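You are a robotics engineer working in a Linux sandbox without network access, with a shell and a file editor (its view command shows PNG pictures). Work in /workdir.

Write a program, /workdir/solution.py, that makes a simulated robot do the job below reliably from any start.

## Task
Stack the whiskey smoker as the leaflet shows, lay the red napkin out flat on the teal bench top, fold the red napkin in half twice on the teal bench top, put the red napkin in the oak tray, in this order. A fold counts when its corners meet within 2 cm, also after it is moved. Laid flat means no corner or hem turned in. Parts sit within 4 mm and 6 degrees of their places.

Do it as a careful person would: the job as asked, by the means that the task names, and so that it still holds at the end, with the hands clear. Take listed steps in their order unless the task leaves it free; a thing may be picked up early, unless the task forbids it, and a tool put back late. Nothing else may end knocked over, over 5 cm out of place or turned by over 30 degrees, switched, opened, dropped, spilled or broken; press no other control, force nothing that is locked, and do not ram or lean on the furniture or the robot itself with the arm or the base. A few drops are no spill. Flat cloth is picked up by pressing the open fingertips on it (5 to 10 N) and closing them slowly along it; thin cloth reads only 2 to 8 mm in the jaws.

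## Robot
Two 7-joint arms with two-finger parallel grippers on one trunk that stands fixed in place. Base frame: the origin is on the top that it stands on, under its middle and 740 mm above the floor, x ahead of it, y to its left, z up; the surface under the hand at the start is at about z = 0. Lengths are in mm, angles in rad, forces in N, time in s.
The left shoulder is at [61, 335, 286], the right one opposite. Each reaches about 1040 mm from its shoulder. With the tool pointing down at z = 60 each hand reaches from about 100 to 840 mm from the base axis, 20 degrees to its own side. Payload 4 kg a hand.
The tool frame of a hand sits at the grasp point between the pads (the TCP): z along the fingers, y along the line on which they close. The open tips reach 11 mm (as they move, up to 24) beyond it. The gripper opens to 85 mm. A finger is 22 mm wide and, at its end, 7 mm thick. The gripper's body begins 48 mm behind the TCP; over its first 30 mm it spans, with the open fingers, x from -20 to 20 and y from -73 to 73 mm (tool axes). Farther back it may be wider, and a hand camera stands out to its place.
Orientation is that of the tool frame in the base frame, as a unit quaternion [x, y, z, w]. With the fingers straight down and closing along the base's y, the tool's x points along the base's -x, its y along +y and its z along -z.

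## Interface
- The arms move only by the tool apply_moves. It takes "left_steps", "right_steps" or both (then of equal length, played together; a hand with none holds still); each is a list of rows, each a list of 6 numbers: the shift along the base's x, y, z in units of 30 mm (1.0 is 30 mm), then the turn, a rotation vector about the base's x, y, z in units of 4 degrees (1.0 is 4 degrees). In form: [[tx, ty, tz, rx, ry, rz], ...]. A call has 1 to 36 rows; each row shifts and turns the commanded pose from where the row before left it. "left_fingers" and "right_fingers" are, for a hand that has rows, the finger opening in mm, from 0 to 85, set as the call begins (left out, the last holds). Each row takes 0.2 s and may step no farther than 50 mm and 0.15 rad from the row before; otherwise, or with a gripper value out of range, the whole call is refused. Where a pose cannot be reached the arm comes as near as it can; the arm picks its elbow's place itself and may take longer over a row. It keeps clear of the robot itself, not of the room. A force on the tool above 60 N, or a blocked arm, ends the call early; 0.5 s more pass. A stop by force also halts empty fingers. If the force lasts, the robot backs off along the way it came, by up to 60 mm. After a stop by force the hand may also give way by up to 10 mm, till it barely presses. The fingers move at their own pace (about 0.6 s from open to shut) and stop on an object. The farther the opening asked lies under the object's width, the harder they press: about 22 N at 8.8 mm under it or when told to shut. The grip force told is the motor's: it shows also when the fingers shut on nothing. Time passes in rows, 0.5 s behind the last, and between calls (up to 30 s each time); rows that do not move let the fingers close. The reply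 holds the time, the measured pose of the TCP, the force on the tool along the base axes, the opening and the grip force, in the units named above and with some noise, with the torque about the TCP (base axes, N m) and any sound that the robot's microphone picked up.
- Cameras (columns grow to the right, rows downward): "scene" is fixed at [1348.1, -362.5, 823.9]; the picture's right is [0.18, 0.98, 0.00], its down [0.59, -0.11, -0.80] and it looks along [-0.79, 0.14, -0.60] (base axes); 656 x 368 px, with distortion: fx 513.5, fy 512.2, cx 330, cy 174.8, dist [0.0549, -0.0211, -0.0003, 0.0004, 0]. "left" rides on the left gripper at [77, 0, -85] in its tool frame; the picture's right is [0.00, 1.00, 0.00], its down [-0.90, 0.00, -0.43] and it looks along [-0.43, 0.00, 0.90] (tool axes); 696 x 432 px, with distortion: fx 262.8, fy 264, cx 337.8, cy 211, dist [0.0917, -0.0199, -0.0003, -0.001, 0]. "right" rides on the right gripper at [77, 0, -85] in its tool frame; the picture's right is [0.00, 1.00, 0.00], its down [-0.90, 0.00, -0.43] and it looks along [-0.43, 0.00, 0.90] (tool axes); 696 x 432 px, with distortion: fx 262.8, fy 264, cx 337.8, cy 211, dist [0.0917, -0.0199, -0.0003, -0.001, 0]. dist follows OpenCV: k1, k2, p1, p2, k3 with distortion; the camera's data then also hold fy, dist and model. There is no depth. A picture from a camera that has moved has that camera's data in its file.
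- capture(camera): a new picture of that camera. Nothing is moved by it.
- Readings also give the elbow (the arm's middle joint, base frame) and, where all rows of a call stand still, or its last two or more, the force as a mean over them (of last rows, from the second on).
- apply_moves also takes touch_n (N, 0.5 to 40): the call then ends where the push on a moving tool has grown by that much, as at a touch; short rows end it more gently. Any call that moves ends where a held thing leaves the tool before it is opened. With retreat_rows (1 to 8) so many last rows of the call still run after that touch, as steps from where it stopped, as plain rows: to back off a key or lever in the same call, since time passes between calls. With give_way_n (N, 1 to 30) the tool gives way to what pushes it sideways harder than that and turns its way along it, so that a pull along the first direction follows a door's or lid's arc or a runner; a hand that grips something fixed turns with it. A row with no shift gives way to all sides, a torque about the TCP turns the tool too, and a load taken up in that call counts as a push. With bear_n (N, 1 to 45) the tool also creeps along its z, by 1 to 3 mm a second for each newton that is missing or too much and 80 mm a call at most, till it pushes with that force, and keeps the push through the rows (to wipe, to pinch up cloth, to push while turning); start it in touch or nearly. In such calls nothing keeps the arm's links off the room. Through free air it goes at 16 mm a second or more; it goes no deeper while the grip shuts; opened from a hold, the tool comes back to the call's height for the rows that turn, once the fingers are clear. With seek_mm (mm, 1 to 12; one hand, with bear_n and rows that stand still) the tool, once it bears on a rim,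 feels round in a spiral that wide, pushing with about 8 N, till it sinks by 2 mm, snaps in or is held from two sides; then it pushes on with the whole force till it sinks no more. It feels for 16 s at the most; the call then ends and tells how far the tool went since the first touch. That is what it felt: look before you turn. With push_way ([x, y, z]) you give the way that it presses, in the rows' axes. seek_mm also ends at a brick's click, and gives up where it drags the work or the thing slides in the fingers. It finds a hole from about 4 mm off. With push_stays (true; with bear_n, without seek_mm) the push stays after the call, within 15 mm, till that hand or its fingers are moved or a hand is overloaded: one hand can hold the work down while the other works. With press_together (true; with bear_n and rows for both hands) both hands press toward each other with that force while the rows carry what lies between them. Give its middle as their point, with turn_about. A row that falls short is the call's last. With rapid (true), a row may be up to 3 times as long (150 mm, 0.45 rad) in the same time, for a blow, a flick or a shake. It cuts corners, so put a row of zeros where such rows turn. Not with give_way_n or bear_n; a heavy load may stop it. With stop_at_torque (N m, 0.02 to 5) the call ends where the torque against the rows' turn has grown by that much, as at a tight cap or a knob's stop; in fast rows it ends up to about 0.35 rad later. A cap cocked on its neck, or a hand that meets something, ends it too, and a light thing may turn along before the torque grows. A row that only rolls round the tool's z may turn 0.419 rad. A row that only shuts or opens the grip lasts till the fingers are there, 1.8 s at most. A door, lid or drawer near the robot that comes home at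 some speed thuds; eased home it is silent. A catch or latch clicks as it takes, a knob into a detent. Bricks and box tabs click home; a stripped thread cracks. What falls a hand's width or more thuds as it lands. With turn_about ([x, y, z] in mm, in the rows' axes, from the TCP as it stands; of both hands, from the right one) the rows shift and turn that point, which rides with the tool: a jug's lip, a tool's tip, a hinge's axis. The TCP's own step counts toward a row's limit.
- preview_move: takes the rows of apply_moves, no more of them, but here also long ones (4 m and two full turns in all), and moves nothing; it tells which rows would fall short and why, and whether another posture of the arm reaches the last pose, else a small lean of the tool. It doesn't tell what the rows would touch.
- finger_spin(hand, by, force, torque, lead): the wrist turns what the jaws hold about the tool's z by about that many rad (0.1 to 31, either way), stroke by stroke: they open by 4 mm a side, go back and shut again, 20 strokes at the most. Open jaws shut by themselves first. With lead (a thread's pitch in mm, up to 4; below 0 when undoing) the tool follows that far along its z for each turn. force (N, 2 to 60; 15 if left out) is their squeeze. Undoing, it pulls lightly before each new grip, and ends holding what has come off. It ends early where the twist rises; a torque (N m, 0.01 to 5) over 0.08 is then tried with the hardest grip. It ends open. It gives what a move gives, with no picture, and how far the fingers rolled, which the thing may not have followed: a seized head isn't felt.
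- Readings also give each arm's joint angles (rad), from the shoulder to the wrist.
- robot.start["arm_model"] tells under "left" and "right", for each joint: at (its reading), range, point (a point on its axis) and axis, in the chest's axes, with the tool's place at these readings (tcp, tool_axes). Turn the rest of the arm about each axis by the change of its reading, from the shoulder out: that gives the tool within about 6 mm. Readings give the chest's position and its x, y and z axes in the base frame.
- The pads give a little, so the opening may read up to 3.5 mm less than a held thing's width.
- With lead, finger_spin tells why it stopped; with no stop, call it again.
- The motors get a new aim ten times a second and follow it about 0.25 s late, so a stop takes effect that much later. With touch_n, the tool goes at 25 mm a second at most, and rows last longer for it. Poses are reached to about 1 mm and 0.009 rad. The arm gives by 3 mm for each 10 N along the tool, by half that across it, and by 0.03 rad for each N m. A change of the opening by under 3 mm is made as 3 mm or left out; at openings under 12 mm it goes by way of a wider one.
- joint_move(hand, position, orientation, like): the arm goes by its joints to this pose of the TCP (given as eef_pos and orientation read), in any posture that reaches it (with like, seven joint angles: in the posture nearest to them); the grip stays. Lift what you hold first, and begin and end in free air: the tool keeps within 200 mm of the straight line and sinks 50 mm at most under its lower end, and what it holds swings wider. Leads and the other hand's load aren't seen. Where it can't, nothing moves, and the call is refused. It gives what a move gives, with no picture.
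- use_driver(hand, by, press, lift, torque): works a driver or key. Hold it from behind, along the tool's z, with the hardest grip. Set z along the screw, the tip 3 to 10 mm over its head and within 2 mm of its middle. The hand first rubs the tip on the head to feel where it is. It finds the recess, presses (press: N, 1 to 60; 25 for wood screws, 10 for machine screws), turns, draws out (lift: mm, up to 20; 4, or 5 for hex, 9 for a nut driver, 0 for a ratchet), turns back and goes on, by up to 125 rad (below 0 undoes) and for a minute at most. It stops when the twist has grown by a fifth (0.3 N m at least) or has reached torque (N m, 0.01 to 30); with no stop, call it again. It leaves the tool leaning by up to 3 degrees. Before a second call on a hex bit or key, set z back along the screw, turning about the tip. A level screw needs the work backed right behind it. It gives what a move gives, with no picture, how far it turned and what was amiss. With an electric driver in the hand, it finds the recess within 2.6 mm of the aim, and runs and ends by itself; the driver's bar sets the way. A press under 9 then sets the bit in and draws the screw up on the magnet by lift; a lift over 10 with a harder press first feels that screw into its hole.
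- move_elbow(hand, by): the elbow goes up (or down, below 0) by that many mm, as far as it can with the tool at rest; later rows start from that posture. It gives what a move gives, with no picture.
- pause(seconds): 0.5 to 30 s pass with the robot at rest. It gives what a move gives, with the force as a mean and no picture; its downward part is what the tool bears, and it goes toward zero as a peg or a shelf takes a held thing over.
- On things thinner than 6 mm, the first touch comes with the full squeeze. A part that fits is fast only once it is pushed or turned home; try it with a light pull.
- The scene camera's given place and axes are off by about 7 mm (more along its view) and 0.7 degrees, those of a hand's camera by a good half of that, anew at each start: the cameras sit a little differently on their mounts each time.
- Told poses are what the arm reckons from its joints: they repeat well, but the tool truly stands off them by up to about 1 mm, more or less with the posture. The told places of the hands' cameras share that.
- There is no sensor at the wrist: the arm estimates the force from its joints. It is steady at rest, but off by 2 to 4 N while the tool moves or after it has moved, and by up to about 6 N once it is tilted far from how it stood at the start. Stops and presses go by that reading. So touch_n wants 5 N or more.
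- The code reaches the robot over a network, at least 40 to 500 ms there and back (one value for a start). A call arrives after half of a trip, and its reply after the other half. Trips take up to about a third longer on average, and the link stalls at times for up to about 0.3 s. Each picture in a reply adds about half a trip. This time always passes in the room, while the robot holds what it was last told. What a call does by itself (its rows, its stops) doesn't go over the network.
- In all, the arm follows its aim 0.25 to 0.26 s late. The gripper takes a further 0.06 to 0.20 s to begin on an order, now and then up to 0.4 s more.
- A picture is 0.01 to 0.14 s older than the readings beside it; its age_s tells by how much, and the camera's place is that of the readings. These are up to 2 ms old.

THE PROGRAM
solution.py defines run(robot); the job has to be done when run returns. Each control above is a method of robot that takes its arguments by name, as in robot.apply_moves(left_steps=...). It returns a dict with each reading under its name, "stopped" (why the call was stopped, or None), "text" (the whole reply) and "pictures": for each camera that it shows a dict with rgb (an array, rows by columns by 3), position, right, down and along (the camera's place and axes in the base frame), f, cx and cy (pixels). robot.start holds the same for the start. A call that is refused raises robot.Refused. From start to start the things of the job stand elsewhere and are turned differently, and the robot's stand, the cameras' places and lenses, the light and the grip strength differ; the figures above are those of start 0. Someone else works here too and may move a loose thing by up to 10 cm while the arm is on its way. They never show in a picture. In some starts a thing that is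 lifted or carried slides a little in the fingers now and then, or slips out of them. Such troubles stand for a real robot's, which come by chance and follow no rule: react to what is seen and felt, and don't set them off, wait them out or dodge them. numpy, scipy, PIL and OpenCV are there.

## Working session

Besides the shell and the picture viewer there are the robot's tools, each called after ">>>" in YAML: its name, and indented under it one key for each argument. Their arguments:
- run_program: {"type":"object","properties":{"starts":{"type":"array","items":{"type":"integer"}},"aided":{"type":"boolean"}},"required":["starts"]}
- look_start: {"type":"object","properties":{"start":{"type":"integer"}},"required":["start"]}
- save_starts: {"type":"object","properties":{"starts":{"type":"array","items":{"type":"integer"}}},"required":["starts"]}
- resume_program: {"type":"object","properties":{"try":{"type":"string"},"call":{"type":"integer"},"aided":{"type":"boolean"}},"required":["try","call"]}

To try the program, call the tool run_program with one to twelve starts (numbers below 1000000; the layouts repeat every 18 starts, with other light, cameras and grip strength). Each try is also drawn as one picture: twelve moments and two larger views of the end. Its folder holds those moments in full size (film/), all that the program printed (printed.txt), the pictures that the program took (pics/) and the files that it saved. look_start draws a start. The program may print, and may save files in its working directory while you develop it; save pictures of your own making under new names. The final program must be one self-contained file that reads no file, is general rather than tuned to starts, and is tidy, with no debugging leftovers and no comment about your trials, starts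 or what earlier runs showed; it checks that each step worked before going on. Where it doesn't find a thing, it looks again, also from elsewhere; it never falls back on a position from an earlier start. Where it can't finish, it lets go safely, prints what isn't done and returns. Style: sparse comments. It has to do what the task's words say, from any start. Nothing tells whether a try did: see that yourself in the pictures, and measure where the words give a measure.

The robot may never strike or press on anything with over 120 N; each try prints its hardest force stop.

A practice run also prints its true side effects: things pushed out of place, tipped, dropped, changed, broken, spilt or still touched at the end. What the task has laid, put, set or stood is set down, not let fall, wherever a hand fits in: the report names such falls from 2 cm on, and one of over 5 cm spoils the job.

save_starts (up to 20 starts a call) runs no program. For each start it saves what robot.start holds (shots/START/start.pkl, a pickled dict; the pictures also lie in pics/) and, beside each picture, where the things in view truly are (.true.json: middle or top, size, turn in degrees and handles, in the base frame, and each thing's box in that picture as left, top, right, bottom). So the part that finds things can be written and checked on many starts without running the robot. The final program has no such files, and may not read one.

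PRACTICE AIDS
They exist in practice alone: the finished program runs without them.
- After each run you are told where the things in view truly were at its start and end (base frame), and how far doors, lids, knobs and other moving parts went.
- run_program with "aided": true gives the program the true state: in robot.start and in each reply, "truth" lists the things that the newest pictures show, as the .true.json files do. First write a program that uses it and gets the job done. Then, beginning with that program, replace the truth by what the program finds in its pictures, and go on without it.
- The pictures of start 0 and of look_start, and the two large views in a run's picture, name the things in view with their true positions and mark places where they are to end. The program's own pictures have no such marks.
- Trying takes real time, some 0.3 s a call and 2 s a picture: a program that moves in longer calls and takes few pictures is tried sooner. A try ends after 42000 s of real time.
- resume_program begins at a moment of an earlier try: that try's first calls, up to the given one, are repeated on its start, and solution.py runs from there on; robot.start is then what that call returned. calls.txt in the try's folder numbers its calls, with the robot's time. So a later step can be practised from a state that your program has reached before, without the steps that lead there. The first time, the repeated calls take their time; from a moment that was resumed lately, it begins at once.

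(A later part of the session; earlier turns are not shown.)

```bash
cd /workdir; wc -l src/*.py; cat src/a_core.py src/b_parts.py
```

```text
  213 src/a_core.py
  127 src/b_parts.py
  143 src/c_arms.py
  355 src/d_stack.py
   97 src/e_cloth.py
  263 src/f_napkin.py
  202 src/g_fold.py
 1400 total
"""Stack the whiskey smoker, lay the napkin flat, fold it twice and put it in the tray.

Work is planned in bench coordinates (mm): u along the bench's front edge, v toward
that edge, z up. A hand's heading is where its camera looks: 0 along +v, 90 along +u.
"""
from collections import namedtuple
from itertools import permutations, product

import cv2
import numpy as np
from scipy import ndimage
from scipy.optimize import least_squares
from scipy.spatial.distance import cdist
from scipy.spatial.transform import Rotation

TRAY_SIDE, TRAY_RIM, TRAY_FLOOR = 245, 25, 6
SIDE, HALF, CHECK = 332, 168, 31.5
HAND_LENGTH, WRIST_REACH = 310, (265, 718)
HANDS = ('left', 'right')
MIRROR = {'left': -1, 'right': 1}
DOWN = Rotation.from_quat([0, 1, 0, 0])
Pose = namedtuple('Pose', 'u v z heading pitch roll', defaults=(0.0, 0.0))


class Failed(Exception):
    pass


class Blocked(Failed):
    pass


def norm(a):
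    return np.linalg.norm(a, axis=-1)


def unit(a):
    return a / np.maximum(norm(a), 1e-9)[..., None]


def cross(a, b):
    return a[..., 0] * b[..., 1] - a[..., 1] * b[..., 0]


def way(heading):
    return np.stack([np.sin(np.radians(heading)), np.cos(np.radians(heading))], -1)


def heading_of(d):
    return np.degrees(np.arctan2(d[0], d[1]))


def wrap(angle):
    return (angle + 180) % 360 - 180


def at_height(uv, z):
    uv = np.asarray(uv, float)
    return np.concatenate([uv, np.broadcast_to(z, uv.shape[:-1])[..., None]], -1)


def tip_reach(opening):
    """How far the fingertips stand beyond the TCP."""
    return np.sqrt(57.15 ** 2 - (opening / 2 - 5.3) ** 2) - 32.4


class Frame:
    def __init__(self, origin=(0, 0), yaw=0.0):
        self.origin, self.yaw = at_height(origin, 0), yaw
        c, s = np.cos(np.radians(yaw)), np.sin(np.radians(yaw))
        self.axes = np.array([[-s, c, 0], [c, s, 0], [0, 0, 1]])

    def to_base(self, p):
        return np.asarray(p, float) @ self.axes + self.origin

    def from_base(self, p):
        return (np.asarray(p, float) - self.origin) @ self.axes.T

    def rotation(self, pose):
        return Rotation.from_euler('ZYX', [self.yaw + pose.heading, pose.pitch, pose.roll], degrees=True) * DOWN


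class Grid:
    """A raster over the bench: columns along u, rows along v."""

    def __init__(self, low, high, step):
        self.low, self.step = np.array(low, float), step
        self.uv = np.stack(np.meshgrid(np.arange(low[0], high[0], step), np.arange(low[1], high[1], step)), -1)
        self.shape = self.uv.shape[:2]

    def place(self, pixel):
        return self.low + np.asarray(pixel, float) * self.step

    def read(self, image, uv):
        return sample(image, (np.asarray(uv) - self.low) / self.step)

    def shifted(self, image, offset):
        move = np.float32([[1, 0, -offset[0] / self.step], [0, 1, -offset[1] / self.step]])
        return cv2.warpAffine(np.float32(image), move, self.shape[::-1])

    def disc(self, radius):
        n = 2 * int(round(radius / self.step)) + 1
        return cv2.getStructuringElement(cv2.MORPH_ELLIPSE, (n, n))

    def grow(self, mask, radius):
        return (cv2.dilate if radius > 0 else cv2.erode)(np.uint8(mask), self.disc(abs(radius))) > 0

    def ring_mean(self, image, inner, outer):
        n = int(outer / self.step) + 1
        r = np.hypot(*np.mgrid[-n:n + 1, -n:n + 1]) * self.step
        kernel = np.float32((r >= inner) & (r <= outer))
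        return cv2.filter2D(np.float32(image), -1, kernel / kernel.sum(), borderType=cv2.BORDER_CONSTANT)


def sample(image, pixels, method=cv2.INTER_LINEAR):
    pixels = np.float32(np.clip(pixels, -9, 9999))
    flat = pixels.reshape(-1, pixels.shape[-2] if pixels.ndim > 1 else 1, 2)
    out = cv2.remap(np.float32(image), flat[..., 0], flat[..., 1], method)
    return out.reshape(pixels.shape[:-1] + image.shape[2:])


def largest(mask):
    labels, n = ndimage.label(mask)
    if n == 0:
        return np.zeros(mask.shape, bool)
    return labels == 1 + np.argmax(np.bincount(labels.ravel())[1:])


def outline(mask):
    found = cv2.findContours(np.uint8(mask), cv2.RETR_EXTERNAL, cv2.CHAIN_APPROX_NONE)[0]
    return max(found, key=len)[:, 0]


class View:
    def __init__(self, picture, frame):
        self.picture, self.frame = picture, frame
        self.rgb = np.float32(picture['rgb']) + 6
        self.free = np.ones(self.rgb.shape[:2], np.uint8)
        self.lens = np.array([[picture['f'], 0, picture['cx']], [0, picture['fy'], picture['cy']], [0, 0, 1.0]])
        self.position = np.array(picture['position'])
        self.axes = np.array([picture[k] for k in ('right', 'down', 'along')])

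    @property
    def eye(self):
        return self.frame.from_base(self.position)

    def project(self, points):
        d = (self.frame.to_base(points) - self.position) @ self.axes.T
        x, y = np.moveaxis(d[..., :2] / np.maximum(d[..., 2:], 1e-3), -1, 0)
        k1, k2, p1, p2, k3 = self.picture['dist']
        r2 = np.minimum(x * x + y * y, 3.0)
        s = 1 + r2 * (k1 + r2 * (k2 + r2 * k3))
        x, y = x * s + 2 * p1 * x * y + p2 * (r2 + 2 * x * x), y * s + p1 * (r2 + 2 * y * y) + 2 * p2 * x * y
        return np.stack([x, y], -1) * self.lens.diagonal()[:2] + self.lens[:2, 2]

    def hit(self, pixels, z):
        """Where the rays of these pixels meet the level z."""
        xy = cv2.undistortPoints(np.float64(pixels).reshape(-1, 1, 2), self.lens, np.float64(self.picture['dist']))
        rays = at_height(xy[:, 0], 1) @ self.axes @ self.frame.axes.T
        eye = self.eye
        return (eye[:2] + rays[:, :2] * ((z - eye[2]) / rays[:, 2])[:, None]).reshape(np.shape(pixels))

    def colours(self, uv, z):
        """Colours at these places, and whether the camera has a free view of them."""
        pixels = self.project(at_height(uv, z))
        return np.maximum(sample(self.rgb, pixels, cv2.INTER_CUBIC), 1), sample(self.free, pixels) > 0.99


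class HandView(View):
    """A picture of a hand's camera, without the fingers and with the error of its mount taken out."""

    def __init__(self, picture, frame, tcp, rotation, opening, mount):
        super().__init__(picture, frame)
        self.tcp, self.rotation = np.array(tcp), rotation
        self.remount(mount)
        tip, half = tip_reach(opening), opening / 2
        for side in (-1, 1):
            finger = [(x, side * y, z) for x, y, z in (
                (13, half - 2, tip + 2), (13, half + 9, tip + 2), (-13, half - 2, tip + 2), (-13, half + 9, tip + 2),
                (-13, half - 2, tip - 40), (15, half + 16, tip - 38))]
            link = [(x, side * y, z) for x in (-20, 21) for y, z in (
                (half - 2, tip - 36), (half + 26, tip - 38), (76, -62), (0, -52), (0, -75))]
            for points in (finger, link):
                pixels = self.project(frame.from_base(self.tcp + rotation.apply(points)))
                cv2.fillConvexPoly(self.free, cv2.convexHull(np.int32(np.clip(pixels, -3000, 3000))), 0)
        self.free = cv2.erode(self.free, np.ones((11, 11), np.uint8), borderValue=0)

    def remount(self, mount):
        self.position = self.picture['position'] + self.rotation.apply(mount[:3])
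        turn = Rotation.from_rotvec(self.rotation.apply(np.radians(mount[3:])))
        self.axes = turn.apply([self.picture[k] for k in ('right', 'down', 'along')])


def greenness(rgb):
    return (rgb[..., 1] - rgb[..., 0]) / (rgb[..., 1] + rgb[..., 0])


def yellowness(rgb):
    return (rgb[..., 1] - rgb[..., 2]) / (rgb[..., 1] + rgb[..., 2])


def tints(rgb, seen):
    """Greenness and yellowness, both counted from the bench top's."""
    rgb = cv2.GaussianBlur(rgb, (0, 0), 0.8)
    green, yellow = greenness(rgb), yellowness(rgb)
    top = seen & (green > 0.04) & (yellow < 0.15)
    if top.sum() < 50:
        return green - 0.12, yellow - 0.06
    return green - np.percentile(green[top], 35), yellow - np.median(yellow[top])


def is_teal(green, yellow):
    return (green > -0.06) & (yellow < 0.09)


# An edge is a circle on top of a wall; seat is the height of the part's foot in the stack.
Edge = namedtuple('Edge', 'kind radius top bottom')
Part = namedtuple('Part', 'name radius height seat grip_width grip_tips edges')
COASTER = Part('slate coaster', 58, 18, 0, 0, 0, (Edge('rim', 58, 16, 0), Edge('hole', 28.2, 18, 18)))
GLASS = Part('tasting glass', 30, 66, 11, 58, 30, (Edge('ring', 28, 66, 66),))
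CHIMNEY = Part('smoker chimney', 31, 36, 69, 42, 18,
               (Edge('hole', 12.5, 36, 36), Edge('rim', 21, 36, 36), Edge('rim', 31, 14, 8)))
BASKET = Part('chip basket', 15, 24, 91, 30, 15.5, (Edge('rim', 15, 24, 24),))
LID = Part('smoker lid', 22, 32, 105, 18, 20, (Edge('rim', 9, 32, 32), Edge('rim', 22, 15, 0)))
COASTER_RIM = COASTER._replace(edges=COASTER.edges[:1])
PARTS = (COASTER, GLASS, CHIMNEY, BASKET, LID)


def spot_part(view, part, grid):
    """The likeliest place of a part that stands on the bench, and how well it fits (0 to 1)."""
    rgb, seen = view.colours(grid.uv, {GLASS: 22, BASKET: 24}.get(part, 16))
    green, yellow = tints(rgb, seen)
    teal = is_teal(green, yellow) & seen
    r = part.radius
    if part is GLASS:
        pale = np.clip(-green / 0.05, 0, 1) * (seen & (green > -0.17) & (np.abs(yellow) < 0.06))
        clear = grid.ring_mean(teal & (green > -0.025), 42, 54)
        score = np.square(grid.ring_mean(pale, 0, 19) * np.clip(4 * (clear - 0.48), 0, 1))
    else:
        if part is COASTER:
            own = (green > -0.24) & (yellow < 0.025)
        else:
            own = (green > -0.42) & (yellow > (-0.04 if part is BASKET else 0.035))
        own &= seen & ~teal
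        score = grid.ring_mean(own, 0.45 * r, 0.9 * r) + grid.ring_mean(teal, r + 4, r + 11) - 1
        if part is BASKET:
            score -= grid.ring_mean(~teal, r + 2, r + 6)
    best = np.unravel_index(np.argmax(score), grid.shape)
    return grid.uv[best], score[best]


def edge_strength(view, centre, edge, heights, directions, offsets):
    """Strength of an edge along each direction, at each offset from its radius."""
    span = 2.6 if edge.kind == 'ring' else 0.7
    radii = edge.radius + offsets[:, None] + np.array([-span, 0, span])
    rgb, seen = view.colours(centre + directions[:, None] * radii.ravel()[:, None], heights[:, None])
    inner, middle, outer = np.moveaxis(np.log(rgb).reshape(len(directions), len(offsets), 3, 3), 2, 0)
    step = outer - inner
    if edge.kind == 'ring':
        shades = np.array([[1, 0, 0], [2.5, -2.5, 0]]).T
        strength = np.max((middle - (inner + outer) / 2) @ shades - 0.25 * np.abs(step @ shades), -1)
    elif edge.kind == 'hole':
        strength = step.mean(-1)
    else:
        strength = norm(step @ np.array([[1.5, -1.5, 0], [0, 0.7, -0.7], [0.25, 0.1, 0]]).T)
    return strength * seen.all(1)[:, None]


def fit_part(view, part, guess, foot=0.0, reach=6.0, scales=(1.0,)):
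    """The exact place of a part near guess, and the share of its edges that agree."""
    around = way(np.arange(0, 360, 5))
    centre, eye = np.array(guess, float), view.eye
    for span, step in ((reach, 0.5), (2.0, 0.25)):
        offsets = np.arange(-1.5 * span - 6, 1.5 * span + 6.01, 0.25)
        rays, radii, strengths = [], [], []
        for edge in part.edges:
            points = centre + around * edge.radius
            heights = foot + np.where(((eye[:2] - points) * around).sum(1) > 0, edge.bottom, edge.top)
            shown = np.ones(len(around), bool)
            for other in part.edges:
                if other.top > edge.top + 3:
                    rise = (foot + other.top - heights) / (eye[2] - heights)
                    shown &= norm(points + (eye[:2] - points) * rise[:, None] - centre) > other.radius + 2
            rays.append(around[shown])
            radii.append(np.full(shown.sum(), edge.radius))
            strengths.append(edge_strength(view, centre, edge, heights[shown], around[shown], offsets))
        rays, radii, strengths = np.concatenate(rays), np.concatenate(radii), np.concatenate(strengths)
        rows = np.arange(len(rays))
        votes = strengths / (np.abs(strengths).max(1, keepdims=True) + 0.04)
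        shifts = Grid((-span, -span), (span + 0.01, span + 0.01), step).uv.reshape(-1, 2)
        trials = np.concatenate([at_height(shifts, scale - 1) for scale in scales])
        slopes = np.c_[rays, radii]
        index = np.int32(np.round((trials @ slopes.T - offsets[0]) / 0.25))
        best = trials[np.argmax(votes[rows, index].sum(1))]
        start, centre = centre, centre + best[:2]
    peaks = np.where(np.abs(offsets - (slopes @ best)[:, None]) <= 1.5, strengths, -1).argmax(1)
    before, top, after = (strengths[rows, peaks + k] for k in (-1, 0, 1))
    good = (top > 0.025) & (top >= before) & (top >= after)
    if good.sum() < 12:
        return centre, 0.0
    found = offsets[peaks] + 0.125 * (before - after) / np.minimum(before - 2 * top + after, -1e-6)
    fit = least_squares(lambda x: np.r_[slopes[good] @ x - found[good], 10 * (x[2] - best[2])], best,
                        loss='cauchy', f_scale=0.4)
    return start + fit.x[:2], np.sum(np.abs(fit.fun[:-1]) < 0.8) / len(rays)


def fit_mount(views, places, known=False):
    """The error of a camera's mount (mm and degrees, tool axes), from parts seen from several sides."""
    mount = np.zeros(6)
    parts = list(places)
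    centres = np.array([places[p] for p in parts])
    for rough in (True, False):
        sights = []
        for view in views:
            view.remount(mount)
            for i, part in enumerate(parts):
                if norm(view.eye[:2] - centres[i]) < 1.1 * (view.eye[2] - part.height):
                    if rough:
                        around = Grid(centres[i] - part.radius - 50, centres[i] + part.radius + 50, 2.0)
                        guess, score = spot_part(view, part, around)
                        if score < 0.55 or norm(guess - centres[i]) > 35:
                            continue
                        centre, share = fit_part(view, part, guess, reach=10, scales=np.arange(0.92, 1.09, 0.02))
                    else:
                        centre, share = fit_part(view, part, centres[i], reach=3)
                    if share > 0.5:
                        sights.append((view, i, view.project(at_height(centre, part.height))))

        def misses(x):
            for view in views:
                view.remount(x[:6])
            found = x[6:].reshape(-1, 2)
            off = [(view.hit(pixel, parts[i].height) - found[i]) * 200 / (view.eye[2] - parts[i].height + 50)
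                   for view, i, pixel in sights]
            return np.r_[np.ravel(off), x[:3] / 25, x[3:6] / 2, (found - centres).ravel() / (2 if known else 200)]

        fit = least_squares(misses, np.r_[mount, centres.ravel()], loss='soft_l1', f_scale=0.3, x_scale='jac')
        mount, centres = fit.x[:6], fit.x[6:].reshape(-1, 2)
    error = np.percentile(np.abs(fit.fun[:2 * len(sights)]), 80) if len(sights) >= 4 else np.inf
    return mount, dict(zip(parts, centres)), error
```

```bash
cd /workdir; cat src/c_arms.py src/d_stack.py
```

```text
class Arms:
    """Moves and looks, in bench coordinates."""

    def __init__(self, robot):
        self.robot, self.state, self.frame = robot, robot.start, Frame()
        self.mount = {hand: np.zeros(6) for hand in HANDS}
        chest = np.array(robot.start['chest position'])
        self.shoulders = {hand: chest + robot.start['arm_model'][hand]['point'][1] for hand in HANDS}

    def shoulder(self, hand):
        return self.frame.from_base(self.shoulders[hand])[:2]

    def outward(self, hand, uv):
        return heading_of(np.asarray(uv) - self.shoulder(hand))

    def unwound(self, hand, pose):
        """The wrist cannot turn through the heading that points straight away from the shoulder."""
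        outward = self.outward(hand, pose[:2])
        return pose._replace(heading=outward + (pose.heading - outward) % 360)

    def can_head(self, hand, uv, heading, margin=25):
        return abs(wrap(heading - self.outward(hand, uv))) > margin

    def attitude(self, hand, pose):
        """The tool's rotation at a pose, leaning as far as it takes to keep the wrist within reach."""
        rotation = self.frame.rotation(pose)
        arm, tool = self.frame.to_base(pose[:3]) - self.shoulders[hand], rotation.apply([0, 0, 1])
        cosines = (arm @ arm + HAND_LENGTH ** 2 - np.square(WRIST_REACH)) / (2 * norm(arm) * HAND_LENGTH)
        angle = np.arccos(unit(arm) @ tool)
        excess = angle - np.clip(angle, *np.arccos(np.clip(cosines, -1, 1)))
        return Rotation.from_rotvec(unit(np.cross(tool, arm)) * excess) * rotation

    def rotation(self, hand):
        return Rotation.from_quat(self.state[hand + '_orientation'])

    def pose(self, hand):
        yaw, pitch, roll = (self.rotation(hand) * DOWN.inv()).as_euler('ZYX', degrees=True)
        pose = Pose(*self.frame.from_base(self.state[hand + '_eef_pos']), yaw - self.frame.yaw, pitch, roll)
        pose = self.unwound(hand, pose)
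        wound = np.degrees(self.state[hand + '_joint angles'][6]) * MIRROR[hand]
        slip = wound + 180 - (pose.heading - self.outward(hand, pose[:2]))
        return pose._replace(heading=pose.heading + 360 * round(slip / 360))

    def width(self, hand):
        return self.state[hand + '_width']

    def look(self, hand):
        picture = self.robot.capture(camera=hand)['pictures'][hand]
        return HandView(picture, self.frame, self.state[hand + '_eef_pos'], self.rotation(hand), self.width(hand),
                        self.mount[hand])

    def play(self, rows, fingers=None, **options):
        for first in range(0, len(next(iter(rows.values()))), 36):
            steps = {hand + '_steps': np.array(rows[hand][first:first + 36], float).tolist() for hand in rows}
            steps.update({hand + '_fingers': float(w) for hand, w in (fingers or {}).items() if first == 0})
            self.state = self.robot.apply_moves(**steps, **options)
            if self.state['stopped']:
                break
        return self.state['stopped']

    def row(self, *shift):
        return np.r_[np.array(shift) @ self.frame.axes / 30, 0, 0, 0]

    def rest(self, hands, rows=2, opening=None, **options):
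        fingers = None if opening is None else {hand: opening for hand in hands}
        return self.play({hand: np.zeros((rows, 6)) for hand in hands}, fingers, **options)

    def glide(self, paths, speed=45, fingers=None, settle=0, **options):
        """Both hands pass through their poses in step. Returns why they were stopped, if they were."""
        now = {hand: self.pose(hand) for hand in paths}
        turned = {hand: self.rotation(hand) for hand in paths}
        rows = {hand: [] for hand in paths}
        for i in range(max(map(len, paths.values()))):
            aims = {hand: self.unwound(hand, path[min(i, len(path) - 1)]) for hand, path in paths.items()}
            spans = {hand: np.subtract(aims[hand], now[hand]) for hand in paths}
            count = int(max(max(norm(s[:3]) / speed, norm(s[3:]) / 8) for s in spans.values())) + 1
            for hand, span in spans.items():
                shift = span[:3] @ self.frame.axes / count
                for k in range(1, count + 1):
                    rotation = self.attitude(hand, Pose(*(now[hand] + span * k / count)))
                    turn = (rotation * turned[hand].inv()).as_rotvec(degrees=True)
                    turn *= min(1, 8.5 / max(norm(turn), 1e-9))
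                    turned[hand] = Rotation.from_rotvec(turn, degrees=True) * turned[hand]
                    rows[hand].append(np.r_[shift / 30, turn / 4])
            now = aims
        return self.play({hand: rows[hand] + [np.zeros(6)] * settle for hand in rows}, fingers, **options)

    def miss(self, hand, pose):
        turn = (self.attitude(hand, pose) * self.rotation(hand).inv()).magnitude()
        return max(norm(np.subtract(self.pose(hand)[:3], pose[:3])), np.degrees(turn) / 2)

    def move(self, speed=45, fingers=None, within=3.0, **paths):
        """Glides and makes sure of the arrival. Returns False where a held thing left the fingers."""
        paths = {hand: [path] if isinstance(path, Pose) else list(path) for hand, path in paths.items()}
        for _ in range(4):
            stopped = self.glide(paths, speed, fingers, settle=int(within < 2))
            if stopped and 'left the tool' in stopped:
                return False
            if stopped:
                raise Blocked('an arm was stopped on its way: ' + stopped)
            paths, fingers = {hand: path[-1:] for hand, path in paths.items()}, None
            if all(self.miss(hand, path[0]) <= within for hand, path in paths.items()):
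                return True
        if any(self.miss(hand, path[0]) > 12 for hand, path in paths.items()):
            raise Blocked('a pose is out of reach')
        return True

    def raised(self, hand, z):
        pose = self.pose(hand)
        return pose._replace(z=max(z, pose.z))

    def travel(self, height, fingers=None, **poses):
        """Up to that height, across, and down to the poses."""
        return self.move(fingers=fingers, **{hand: [self.raised(hand, height), pose._replace(z=max(height, pose.z)), pose]
                                             for hand, pose in poses.items()})

    def take_posture(self, hand, pose):
        """Goes to a pose with the elbow up and the wrist unwound."""
        pose = self.unwound(hand, pose)
        outward = self.outward(hand, pose[:2])
        swing, wrist = np.radians([outward + self.frame.yaw, pose.heading - outward - 180]) * MIRROR[hand]
        try:
            self.state = self.robot.joint_move(
                hand=hand, position=self.frame.to_base(pose[:3]).tolist(),
                orientation=self.frame.rotation(pose).as_quat().tolist(),
                like=[float(swing), 0.5, 0.0, 1.1, 0.0, 1.5, float(wrist)])
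        except self.robot.Refused:
            self.move(**{hand: pose})
            self.raise_elbow(hand)

    def straighten(self, hand):
        """Brings an arm in free air back to its usual posture."""
        if self.state[hand + '_joint angles'][5] < 0.3:
            self.take_posture(hand, self.pose(hand))
        self.raise_elbow(hand)

    def raise_elbow(self, hand):
        try:
            self.state = self.robot.move_elbow(hand=hand, by=200)
        except self.robot.Refused:
            pass


def is_red(green, yellow):
    return (green < -0.3) & (yellow < 0.06 - 0.15 * green - 0.05)


def find_front_edge(views, frame):
    """The bench's long edge beyond the work, as a frame whose v = 0 lies on it."""
    grid = Grid((-1000, -200), (700, 1100), 3.0)
    teal, other = np.zeros((2,) + grid.shape, bool)
    for view in views:
        rgb, seen = view.colours(grid.uv, 0)
        mask = is_teal(*tints(rgb, seen))
        teal |= seen & mask
        other |= seen & ~mask
    top = largest(grid.grow(grid.grow(teal, -9), 9))
    points = outline(top)
    corners = grid.place(cv2.approxPolyDP(cv2.convexHull(points), 4, True)[:, 0])
    points = grid.place(points[grid.grow(other & ~teal, 6)[points[:, 1], points[:, 0]]])
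    middle, best = grid.uv[top].mean(0), np.zeros((0, 2))
    for a, b in zip(corners, np.roll(corners, 1, 0)):
        normal = unit(np.array([b[1] - a[1], a[0] - b[0]]))
        on_edge = points[np.abs((points - a) @ normal) < 12]
        if ((a - middle) @ normal) * (middle @ normal) > 0 and len(on_edge) > len(best):
            best = on_edge
    if len(best) < 100:
        return None
    line = cv2.fitLine(np.float32(best), cv2.DIST_HUBER, 0, 0.01, 0.01).ravel()
    normal = np.array([line[1], -line[0]]) * np.sign((line[2:] - middle) @ [line[1], -line[0]])
    return Frame(frame.to_base(at_height(line[2:] + 3 * normal, 0))[:2], frame.yaw + heading_of(normal))


def find_tray(view, grid):
    """Corners of the tray's rim."""
    rgb, seen = view.colours(grid.uv, TRAY_RIM)
    green, yellow = tints(rgb, seen)
    wood = seen & ~is_teal(green, yellow) & ~is_red(green, yellow) & (yellow > 0.0)
    labels, count = ndimage.label(ndimage.binary_fill_holes(grid.grow(grid.grow(wood, -4), 4)))
    for i in 1 + np.nonzero(np.bincount(labels.ravel())[1:] * grid.step ** 2 > 0.6 * TRAY_SIDE ** 2)[0]:
        box = cv2.minAreaRect(np.float32(grid.uv[grid.grow(grid.grow(labels == i, -30), 30)]))
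        if np.all(np.abs(np.array(box[1]) - TRAY_SIDE) < 20):
            return np.float64(cv2.boxPoints((box[0], (TRAY_SIDE, TRAY_SIDE), box[2])))
    return None


def hand_shape(opening):
    """Points on the outside of the gripper and its camera, in tool axes."""
    tip, half = tip_reach(opening), opening / 2
    points = [(x * a, y * b, z) for a in (-1, 0, 1) for b in (-1, 1) for x, y, z in (
        (11, half + 8, tip), (12, half + 15, tip - 36), (20, max(half + 31, 55), -30), (20, max(half + 31, 62), -70))]
    points += [(*d * 47, z) for d in way(np.arange(0, 360, 30)) for z in (-78, -140, -220)]
    points += [(x, y, z) for x in (60, 82, 105) for y in (-30, 0, 30) for z in (-66, -110)]
    return np.array(points, float)


class Bench:
    """What stands where."""

    def __init__(self, arms):
        self.arms = arms
        self.places, self.stacked = {}, [COASTER]
        self.front = self.tray = self.back = None

    def hand_points(self, pose, opening):
        frame = self.arms.frame
        return pose[:3] + frame.rotation(pose).apply(hand_shape(opening)) @ frame.axes.T

    def room(self, pose, opening, skip=()):
        """The least gap between a hand at this pose and the parts and the leaflet."""
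        points = self.hand_points(pose, opening)
        gap = np.min(points[:, 1] - np.interp(points[:, 0], *self.back) + 0.36 * points[:, 2])
        for part in PARTS:
            if part not in skip:
                stacked = part in self.stacked
                beside = norm(points[:, :2] - self.places[COASTER if stacked else part]) - part.radius
                gap = min(gap, np.maximum(beside, points[:, 2] - part.height - part.seat * stacked).min())
        return gap

    def is_tray(self, uv, margin=0):
        return np.all((uv > self.tray.min(0) - margin) & (uv < self.tray.max(0) + margin), -1)

    def is_top(self, uv, margin=0):
        """Whether these places are on the bench top, clear of the tray and the front edge."""
        return ~self.is_tray(uv, margin) & (uv[..., 1] < self.front - margin)

    def find_back(self, view):
        """For each u, how far forward the leaflet and other tall things stand."""
        grid = Grid((-600, -500), (170, -60), 2.0)
        rgb, seen = view.colours(grid.uv, 0)
        green, yellow = tints(rgb, seen)
        taken = seen & ~is_teal(green, yellow) & ~grid.grow(largest(seen & is_red(green, yellow)), 14)
        for part, place in self.places.items():
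            for z in (0, part.height / 2, part.height):
                taken &= norm(grid.uv - view.hit(view.project(at_height(place, z)), 0)) > part.radius + 10
        taken = grid.grow(largest(grid.grow(taken, -8)), 12) & taken
        reach = np.where(taken, grid.uv[..., 1], -500).max(0)
        self.back = grid.uv[0, :, 0], ndimage.maximum_filter1d(reach, 11)

    def survey(self):
        arms = self.arms
        arms.glide({hand: [arms.raised(hand, 380)] for hand in HANDS}, fingers=dict(left=85, right=85))
        arms.take_posture('left', Pose(80, 300, 400, 45))
        arms.take_posture('right', Pose(-290, 590, 400, 45))
        grid = Grid((-750, 150), (250, 950), 2.0)
        views, best = [], {}
        for pose in (Pose(-290, 590, 400, 45), Pose(-300, 520, 380, 45, 12), Pose(-400, 600, 380, 45, 5),
                     Pose(-200, 620, 360, 45), Pose(-300, 450, 380, 45, 12)):
            arms.move(right=pose)
            views.append(arms.look('right'))
            for part in PARTS:
                place, score = spot_part(views[-1], part, grid)
                share = fit_part(views[-1], part, place, reach=10, scales=(0.96, 1, 1.04))[1]
                if score > 0.55 and share > 0.3 and score > best.get(part, 0):
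                    self.places[part], best[part] = place, score
            if len(self.places) == len(PARTS) and len(views) > 1:
                break
        else:
            raise Failed('not found: ' + ', '.join(part.name for part in PARTS if part not in self.places))
        self.calibrate(views[0])
        views[1].remount(arms.mount['right'])
        self.settle_frame(views[0])
        views[1].frame = arms.frame
        self.find_back(views[1])

    def calibrate(self, overview):
        arms = self.arms
        views = [overview]
        for attempt in range(3):
            at = self.places[COASTER]
            for heading, z in ((70, 230), (70, 130), (170, 130), (260, 130)):
                arms.move(right=Pose(*at, z + 15 * attempt, arms.outward('right', at) + heading))
                views.append(arms.look('right'))
            mount, places, error = fit_mount(views, self.places)
            if error < 0.45:
                break
            arms.travel(300, right=Pose(*at, 380, arms.outward('right', at) + 180))
            views = [arms.look('right')]
            for part in PARTS:
                self.places[part] = spot_part(views[0], part, Grid(self.places[part] - 200, self.places[part] + 200, 2.0))[0]
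        else:
            raise Failed('the right camera could not be calibrated')
        arms.mount['right'], self.places = mount, places
        overview.remount(mount)
        at = places[COASTER]
        toward = unit(arms.shoulder('left') - at)
        aside = at - 200 * toward + 170 * unit(arms.shoulder('right') - at)
        arms.travel(340, right=Pose(*aside, 340, arms.outward('right', aside) + 180))
        short = max(norm(arms.shoulder('left') - at) - 770, 0)
        for attempt in range(3):
            views = []
            for gap, z, turn, pitch in ((150, 220, -70, 0), (110, 280, 0, 20), (90, 130, 0, 15), (150, 200, 60, 0)):
                spot = at + toward * (gap + short + 15 * attempt)
                arms.move(left=Pose(*spot, z, heading_of(toward) + turn, pitch))
                views.append(arms.look('left'))
            mount, _, error = fit_mount(views, places, known=True)
            if error < 1.0:
                break
            for part in PARTS:
                place, score = spot_part(views[1], part, Grid(places[part] - 170, places[part] + 170, 2.0))
                if score > 0.55 and norm(place - places[part]) > 25:
                    places[part] = place
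        else:
            raise Failed('the left camera could not be calibrated')
        arms.mount['left'] = mount

    def settle_frame(self, overview):
        """Finds the front edge and the tray, and puts the origin where the napkin will lie flat."""
        arms, old = self.arms, self.arms.frame
        for shift in ((0, 0), (-60, 60), (60, 30)):
            arms.travel(330, left=Pose(110 + shift[0], 270 + shift[1], 400, 45, 5))
            view = arms.look('left')
            frame = find_front_edge([overview, view], old)
            if frame is not None:
                view.frame = frame
                tray = find_tray(view, Grid((-700, -600), (900, -8), 2.0))
                view.frame = old
                if tray is not None:
                    break
        else:
            raise Failed('the bench or the tray was not found')
        origin = np.array([tray[:, 0].min() - 28 - HALF, -HALF - 22])
        arms.frame = Frame(frame.to_base(at_height(origin, 0))[:2], frame.yaw)
        self.tray, self.front = tray - origin, -origin[1]
        self.places = {part: arms.frame.from_base(old.to_base(at_height(place, 0)))[:2]
                       for part, place in self.places.items()}


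class Stacker:
    hand = 'right'

    def __init__(self, arms, bench):
        self.arms, self.bench = arms, bench

    def stance(self, part, uv, foot, prefer=None):
        """The pose that grips a part there with the most room around the hand."""
        arms = self.arms
        outward = arms.outward(self.hand, uv)
        pitch = np.degrees(np.arcsin(np.clip((norm(uv - arms.shoulder(self.hand)) - 630) / 310, 0, 0.4)))
        if prefer is not None:
            pitch = prefer.pitch
        z = foot + part.grip_tips + tip_reach(part.grip_width) * np.cos(np.radians(pitch)) + 0.19 * pitch
        skip = [part] + (self.bench.stacked if foot else [])
        poses = [Pose(*uv, z, outward + 180 + turn, pitch) for turn in range(-120, 121, 15)]
        return max(poses, key=lambda pose: min(self.bench.room(pose, self.opening(part), skip), 18)
                   - abs(pose.heading - outward - 180) / (30 if pitch < 3 else 8))

    @staticmethod
    def opening(part):
        return min(part.grip_width + 22, 85)

    def search(self, part):
        """Looks for a loose part from higher up, and from several sides if need be."""
        arms, last = self.arms, self.bench.places[part]
        for turn, z in ((180, 300), (90, 380), (270, 380)):
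            spot = last + unit(arms.shoulder(self.hand) - last) * max(0, norm(last - arms.shoulder(self.hand)) - 560)
            arms.travel(200, right=Pose(*spot, z, arms.outward(self.hand, spot) + turn, 8), fingers={self.hand: 85})
            view = arms.look(self.hand)
            grid = Grid(last - z, last + z, 2.0)
            place, score = spot_part(view, part, grid)
            place, share = fit_part(view, COASTER_RIM if part is COASTER else part, place, reach=10)
            if score > 0.55 and share > 0.35:
                self.bench.places[part] = place
                return
        raise Failed(f'the {part.name} was not found')

    def measure_top(self, pitch, as_seat=False):
        """Where the stack's uppermost part has its axis. The seat round the basket is the chimney's."""
        arms, bench = self.arms, self.bench
        top = bench.stacked[-1]
        shape = CHIMNEY._replace(edges=CHIMNEY.edges[1:]) if as_seat and top is BASKET else top
        for attempt in range(3):
            at = bench.places[COASTER]
            heading = arms.outward(self.hand, at) + 180 + (0, 50, -50)[attempt]
            arms.travel(top.seat + top.height + 70, right=Pose(*at, top.seat + top.height + 75, heading, pitch))
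            view = arms.look(self.hand)
            base, share = fit_part(view, COASTER_RIM, at, reach=8)
            if share > 0.35:
                centre, share = fit_part(view, shape, base, shape.seat, reach=5)
                bench.places[COASTER] = base
                if share > 0.45:
                    return centre
            else:
                self.search(COASTER)
        return None

    def pick(self, part):
        arms, bench = self.arms, self.bench
        clear = max(p.height + p.seat * (p in bench.stacked) for p in PARTS) + 50
        for _ in range(5):
            pose = self.stance(part, bench.places[part], 0)
            arms.travel(clear, right=pose._replace(z=part.height + 65), fingers={self.hand: self.opening(part)})
            place, share = fit_part(arms.look(self.hand), part, bench.places[part])
            if share < 0.45:
                self.search(part)
                continue
            bench.places[part] = place
            pose = pose._replace(u=place[0], v=place[1])
            arms.move(right=pose._replace(z=part.height + 32))
            if arms.glide({self.hand: [pose]}, 10, touch_n=9) and arms.pose(self.hand).z > pose.z + 3:
                continue
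            arms.move(right=pose, within=1.3)
            arms.rest([self.hand], 3, max(part.grip_width - 12, 0))
            if abs(arms.width(self.hand) - part.grip_width) < 4:
                held = arms.pose(self.hand)
                along = way(held.heading)
                return held, along * ((place - held[:2]) @ along)
            arms.rest([self.hand], 2, self.opening(part))
        raise Failed(f'the {part.name} could not be picked up')

    def set_down(self, pose, entry):
        """Lowers the held part; where it lands on a rim up to entry higher, feels for the seat. True if it is seated."""
        arms = self.arms
        if not arms.move(right=pose._replace(z=pose.z + entry + 6), within=1.0):
            return False
        for _ in range(3):
            stopped = arms.glide({self.hand: [pose._replace(z=pose.z - 6)]}, 4, touch_n=7)
            if not stopped or arms.pose(self.hand).z < pose.z + 2.5:
                break
            if entry and arms.pose(self.hand).z < pose.z + entry + 4:
                arms.rest([self.hand], 2, bear_n=8, seek_mm=5, push_way=[0, 0, -1])
                break
        return -5 < arms.pose(self.hand).z - pose.z < 2.5

    def make_room(self):
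        """Pushes the coaster, with the glass in it, out of the napkin's way."""
        arms, bench = self.arms, self.bench
        loose = [p for p in PARTS if p not in bench.stacked]

        def pusher(centre, ahead, gap):
            return Pose(*(centre - gap * ahead), tip_reach(50) + 6, heading_of(ahead))

        def cost(aim):
            line, start = np.linspace(at, aim, 20)[4:], pusher(at, unit(aim - at), 76)
            gap = min(norm(line - bench.places[p]).min() - p.radius - COASTER.radius for p in loose)
            stay = min(norm(aim - bench.places[p]) - p.radius - COASTER.radius for p in loose)
            return (0.2 * norm(aim - at) + max(aim[0] + HALF + 160, 0) + 20 * max(10 - gap, 0) + max(45 - stay, 0)
                    + 20 * max(8 - bench.room(start, 50, bench.stacked), 0)
                    + 500 * (not arms.can_head(self.hand, aim, start.heading, 20)))

        for _ in range(3):
            at = bench.places[COASTER]
            if at[0] < -HALF - 130:
                return
            aim = min(Grid((-HALF - 190, -80), (-HALF - 138, bench.front - 72), 8.0).uv.reshape(-1, 2), key=cost)
            ahead = unit(aim - at)
            start = pusher(at, ahead, 76)
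            arms.travel(150, {self.hand: 50}, right=start._replace(z=70))
            arms.glide({self.hand: [start]}, 10, touch_n=8)
            if arms.pose(self.hand).z < start.z + 6:
                arms.move(right=[pusher(aim, ahead, 63), pusher(aim, ahead, 80)], speed=10)
                bench.places[COASTER] = aim
            arms.move(right=arms.raised(self.hand, 150))
            self.measure_top(0)
        if bench.places[COASTER][0] > -HALF - 110:
            raise Failed('the coaster could not be moved aside')

    def holds(self, part):
        return self.arms.width(self.hand) > part.grip_width - 4

    def add(self, part):
        arms, bench = self.arms, self.bench
        under = bench.stacked[-1]
        entry = under.seat + under.height - part.seat
        for _ in range(5):
            aim = self.measure_top(self.stance(part, bench.places[part], 0).pitch, as_seat=True)
            if aim is None:
                raise Failed(f'the {under.name} is not in its place')
            held, offset = self.pick(part)
            pose = self.stance(part, aim, part.seat, held)
            offset = way(pose.heading) * (offset @ way(held.heading))
            pose = pose._replace(u=aim[0] - offset[0], v=aim[1] - offset[1], z=held.z + part.seat)
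            height = held.z + max(part.seat + entry + 14, 50)
            if arms.travel(height, right=pose._replace(z=height)) and self.holds(part) and self.set_down(pose, entry):
                released = arms.pose(self.hand)
                arms.rest([self.hand], 2, self.opening(part))
                bench.stacked.append(part)
                centre = self.measure_top(0)
                if centre is not None and norm(centre - bench.places[COASTER]) < (4.5 if part is BASKET else 3.5):
                    return
                bench.stacked.pop()
                arms.move(right=released._replace(z=height + 30))
                arms.glide({self.hand: [released]}, 10, touch_n=9)
                arms.rest([self.hand], 3, max(part.grip_width - 12, 0))
            if self.holds(part) and arms.travel(height, right=held._replace(z=held.z + 25)):
                arms.glide({self.hand: [held._replace(z=held.z - 6)]}, 5, touch_n=7)
                arms.rest([self.hand], 2, self.opening(part))
            else:
                self.search(part)
        raise Failed(f'the {part.name} could not be seated')

    def run(self):
        for part in PARTS[1:]:
            self.add(part)
            if part is GLASS:
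                self.make_room()
```

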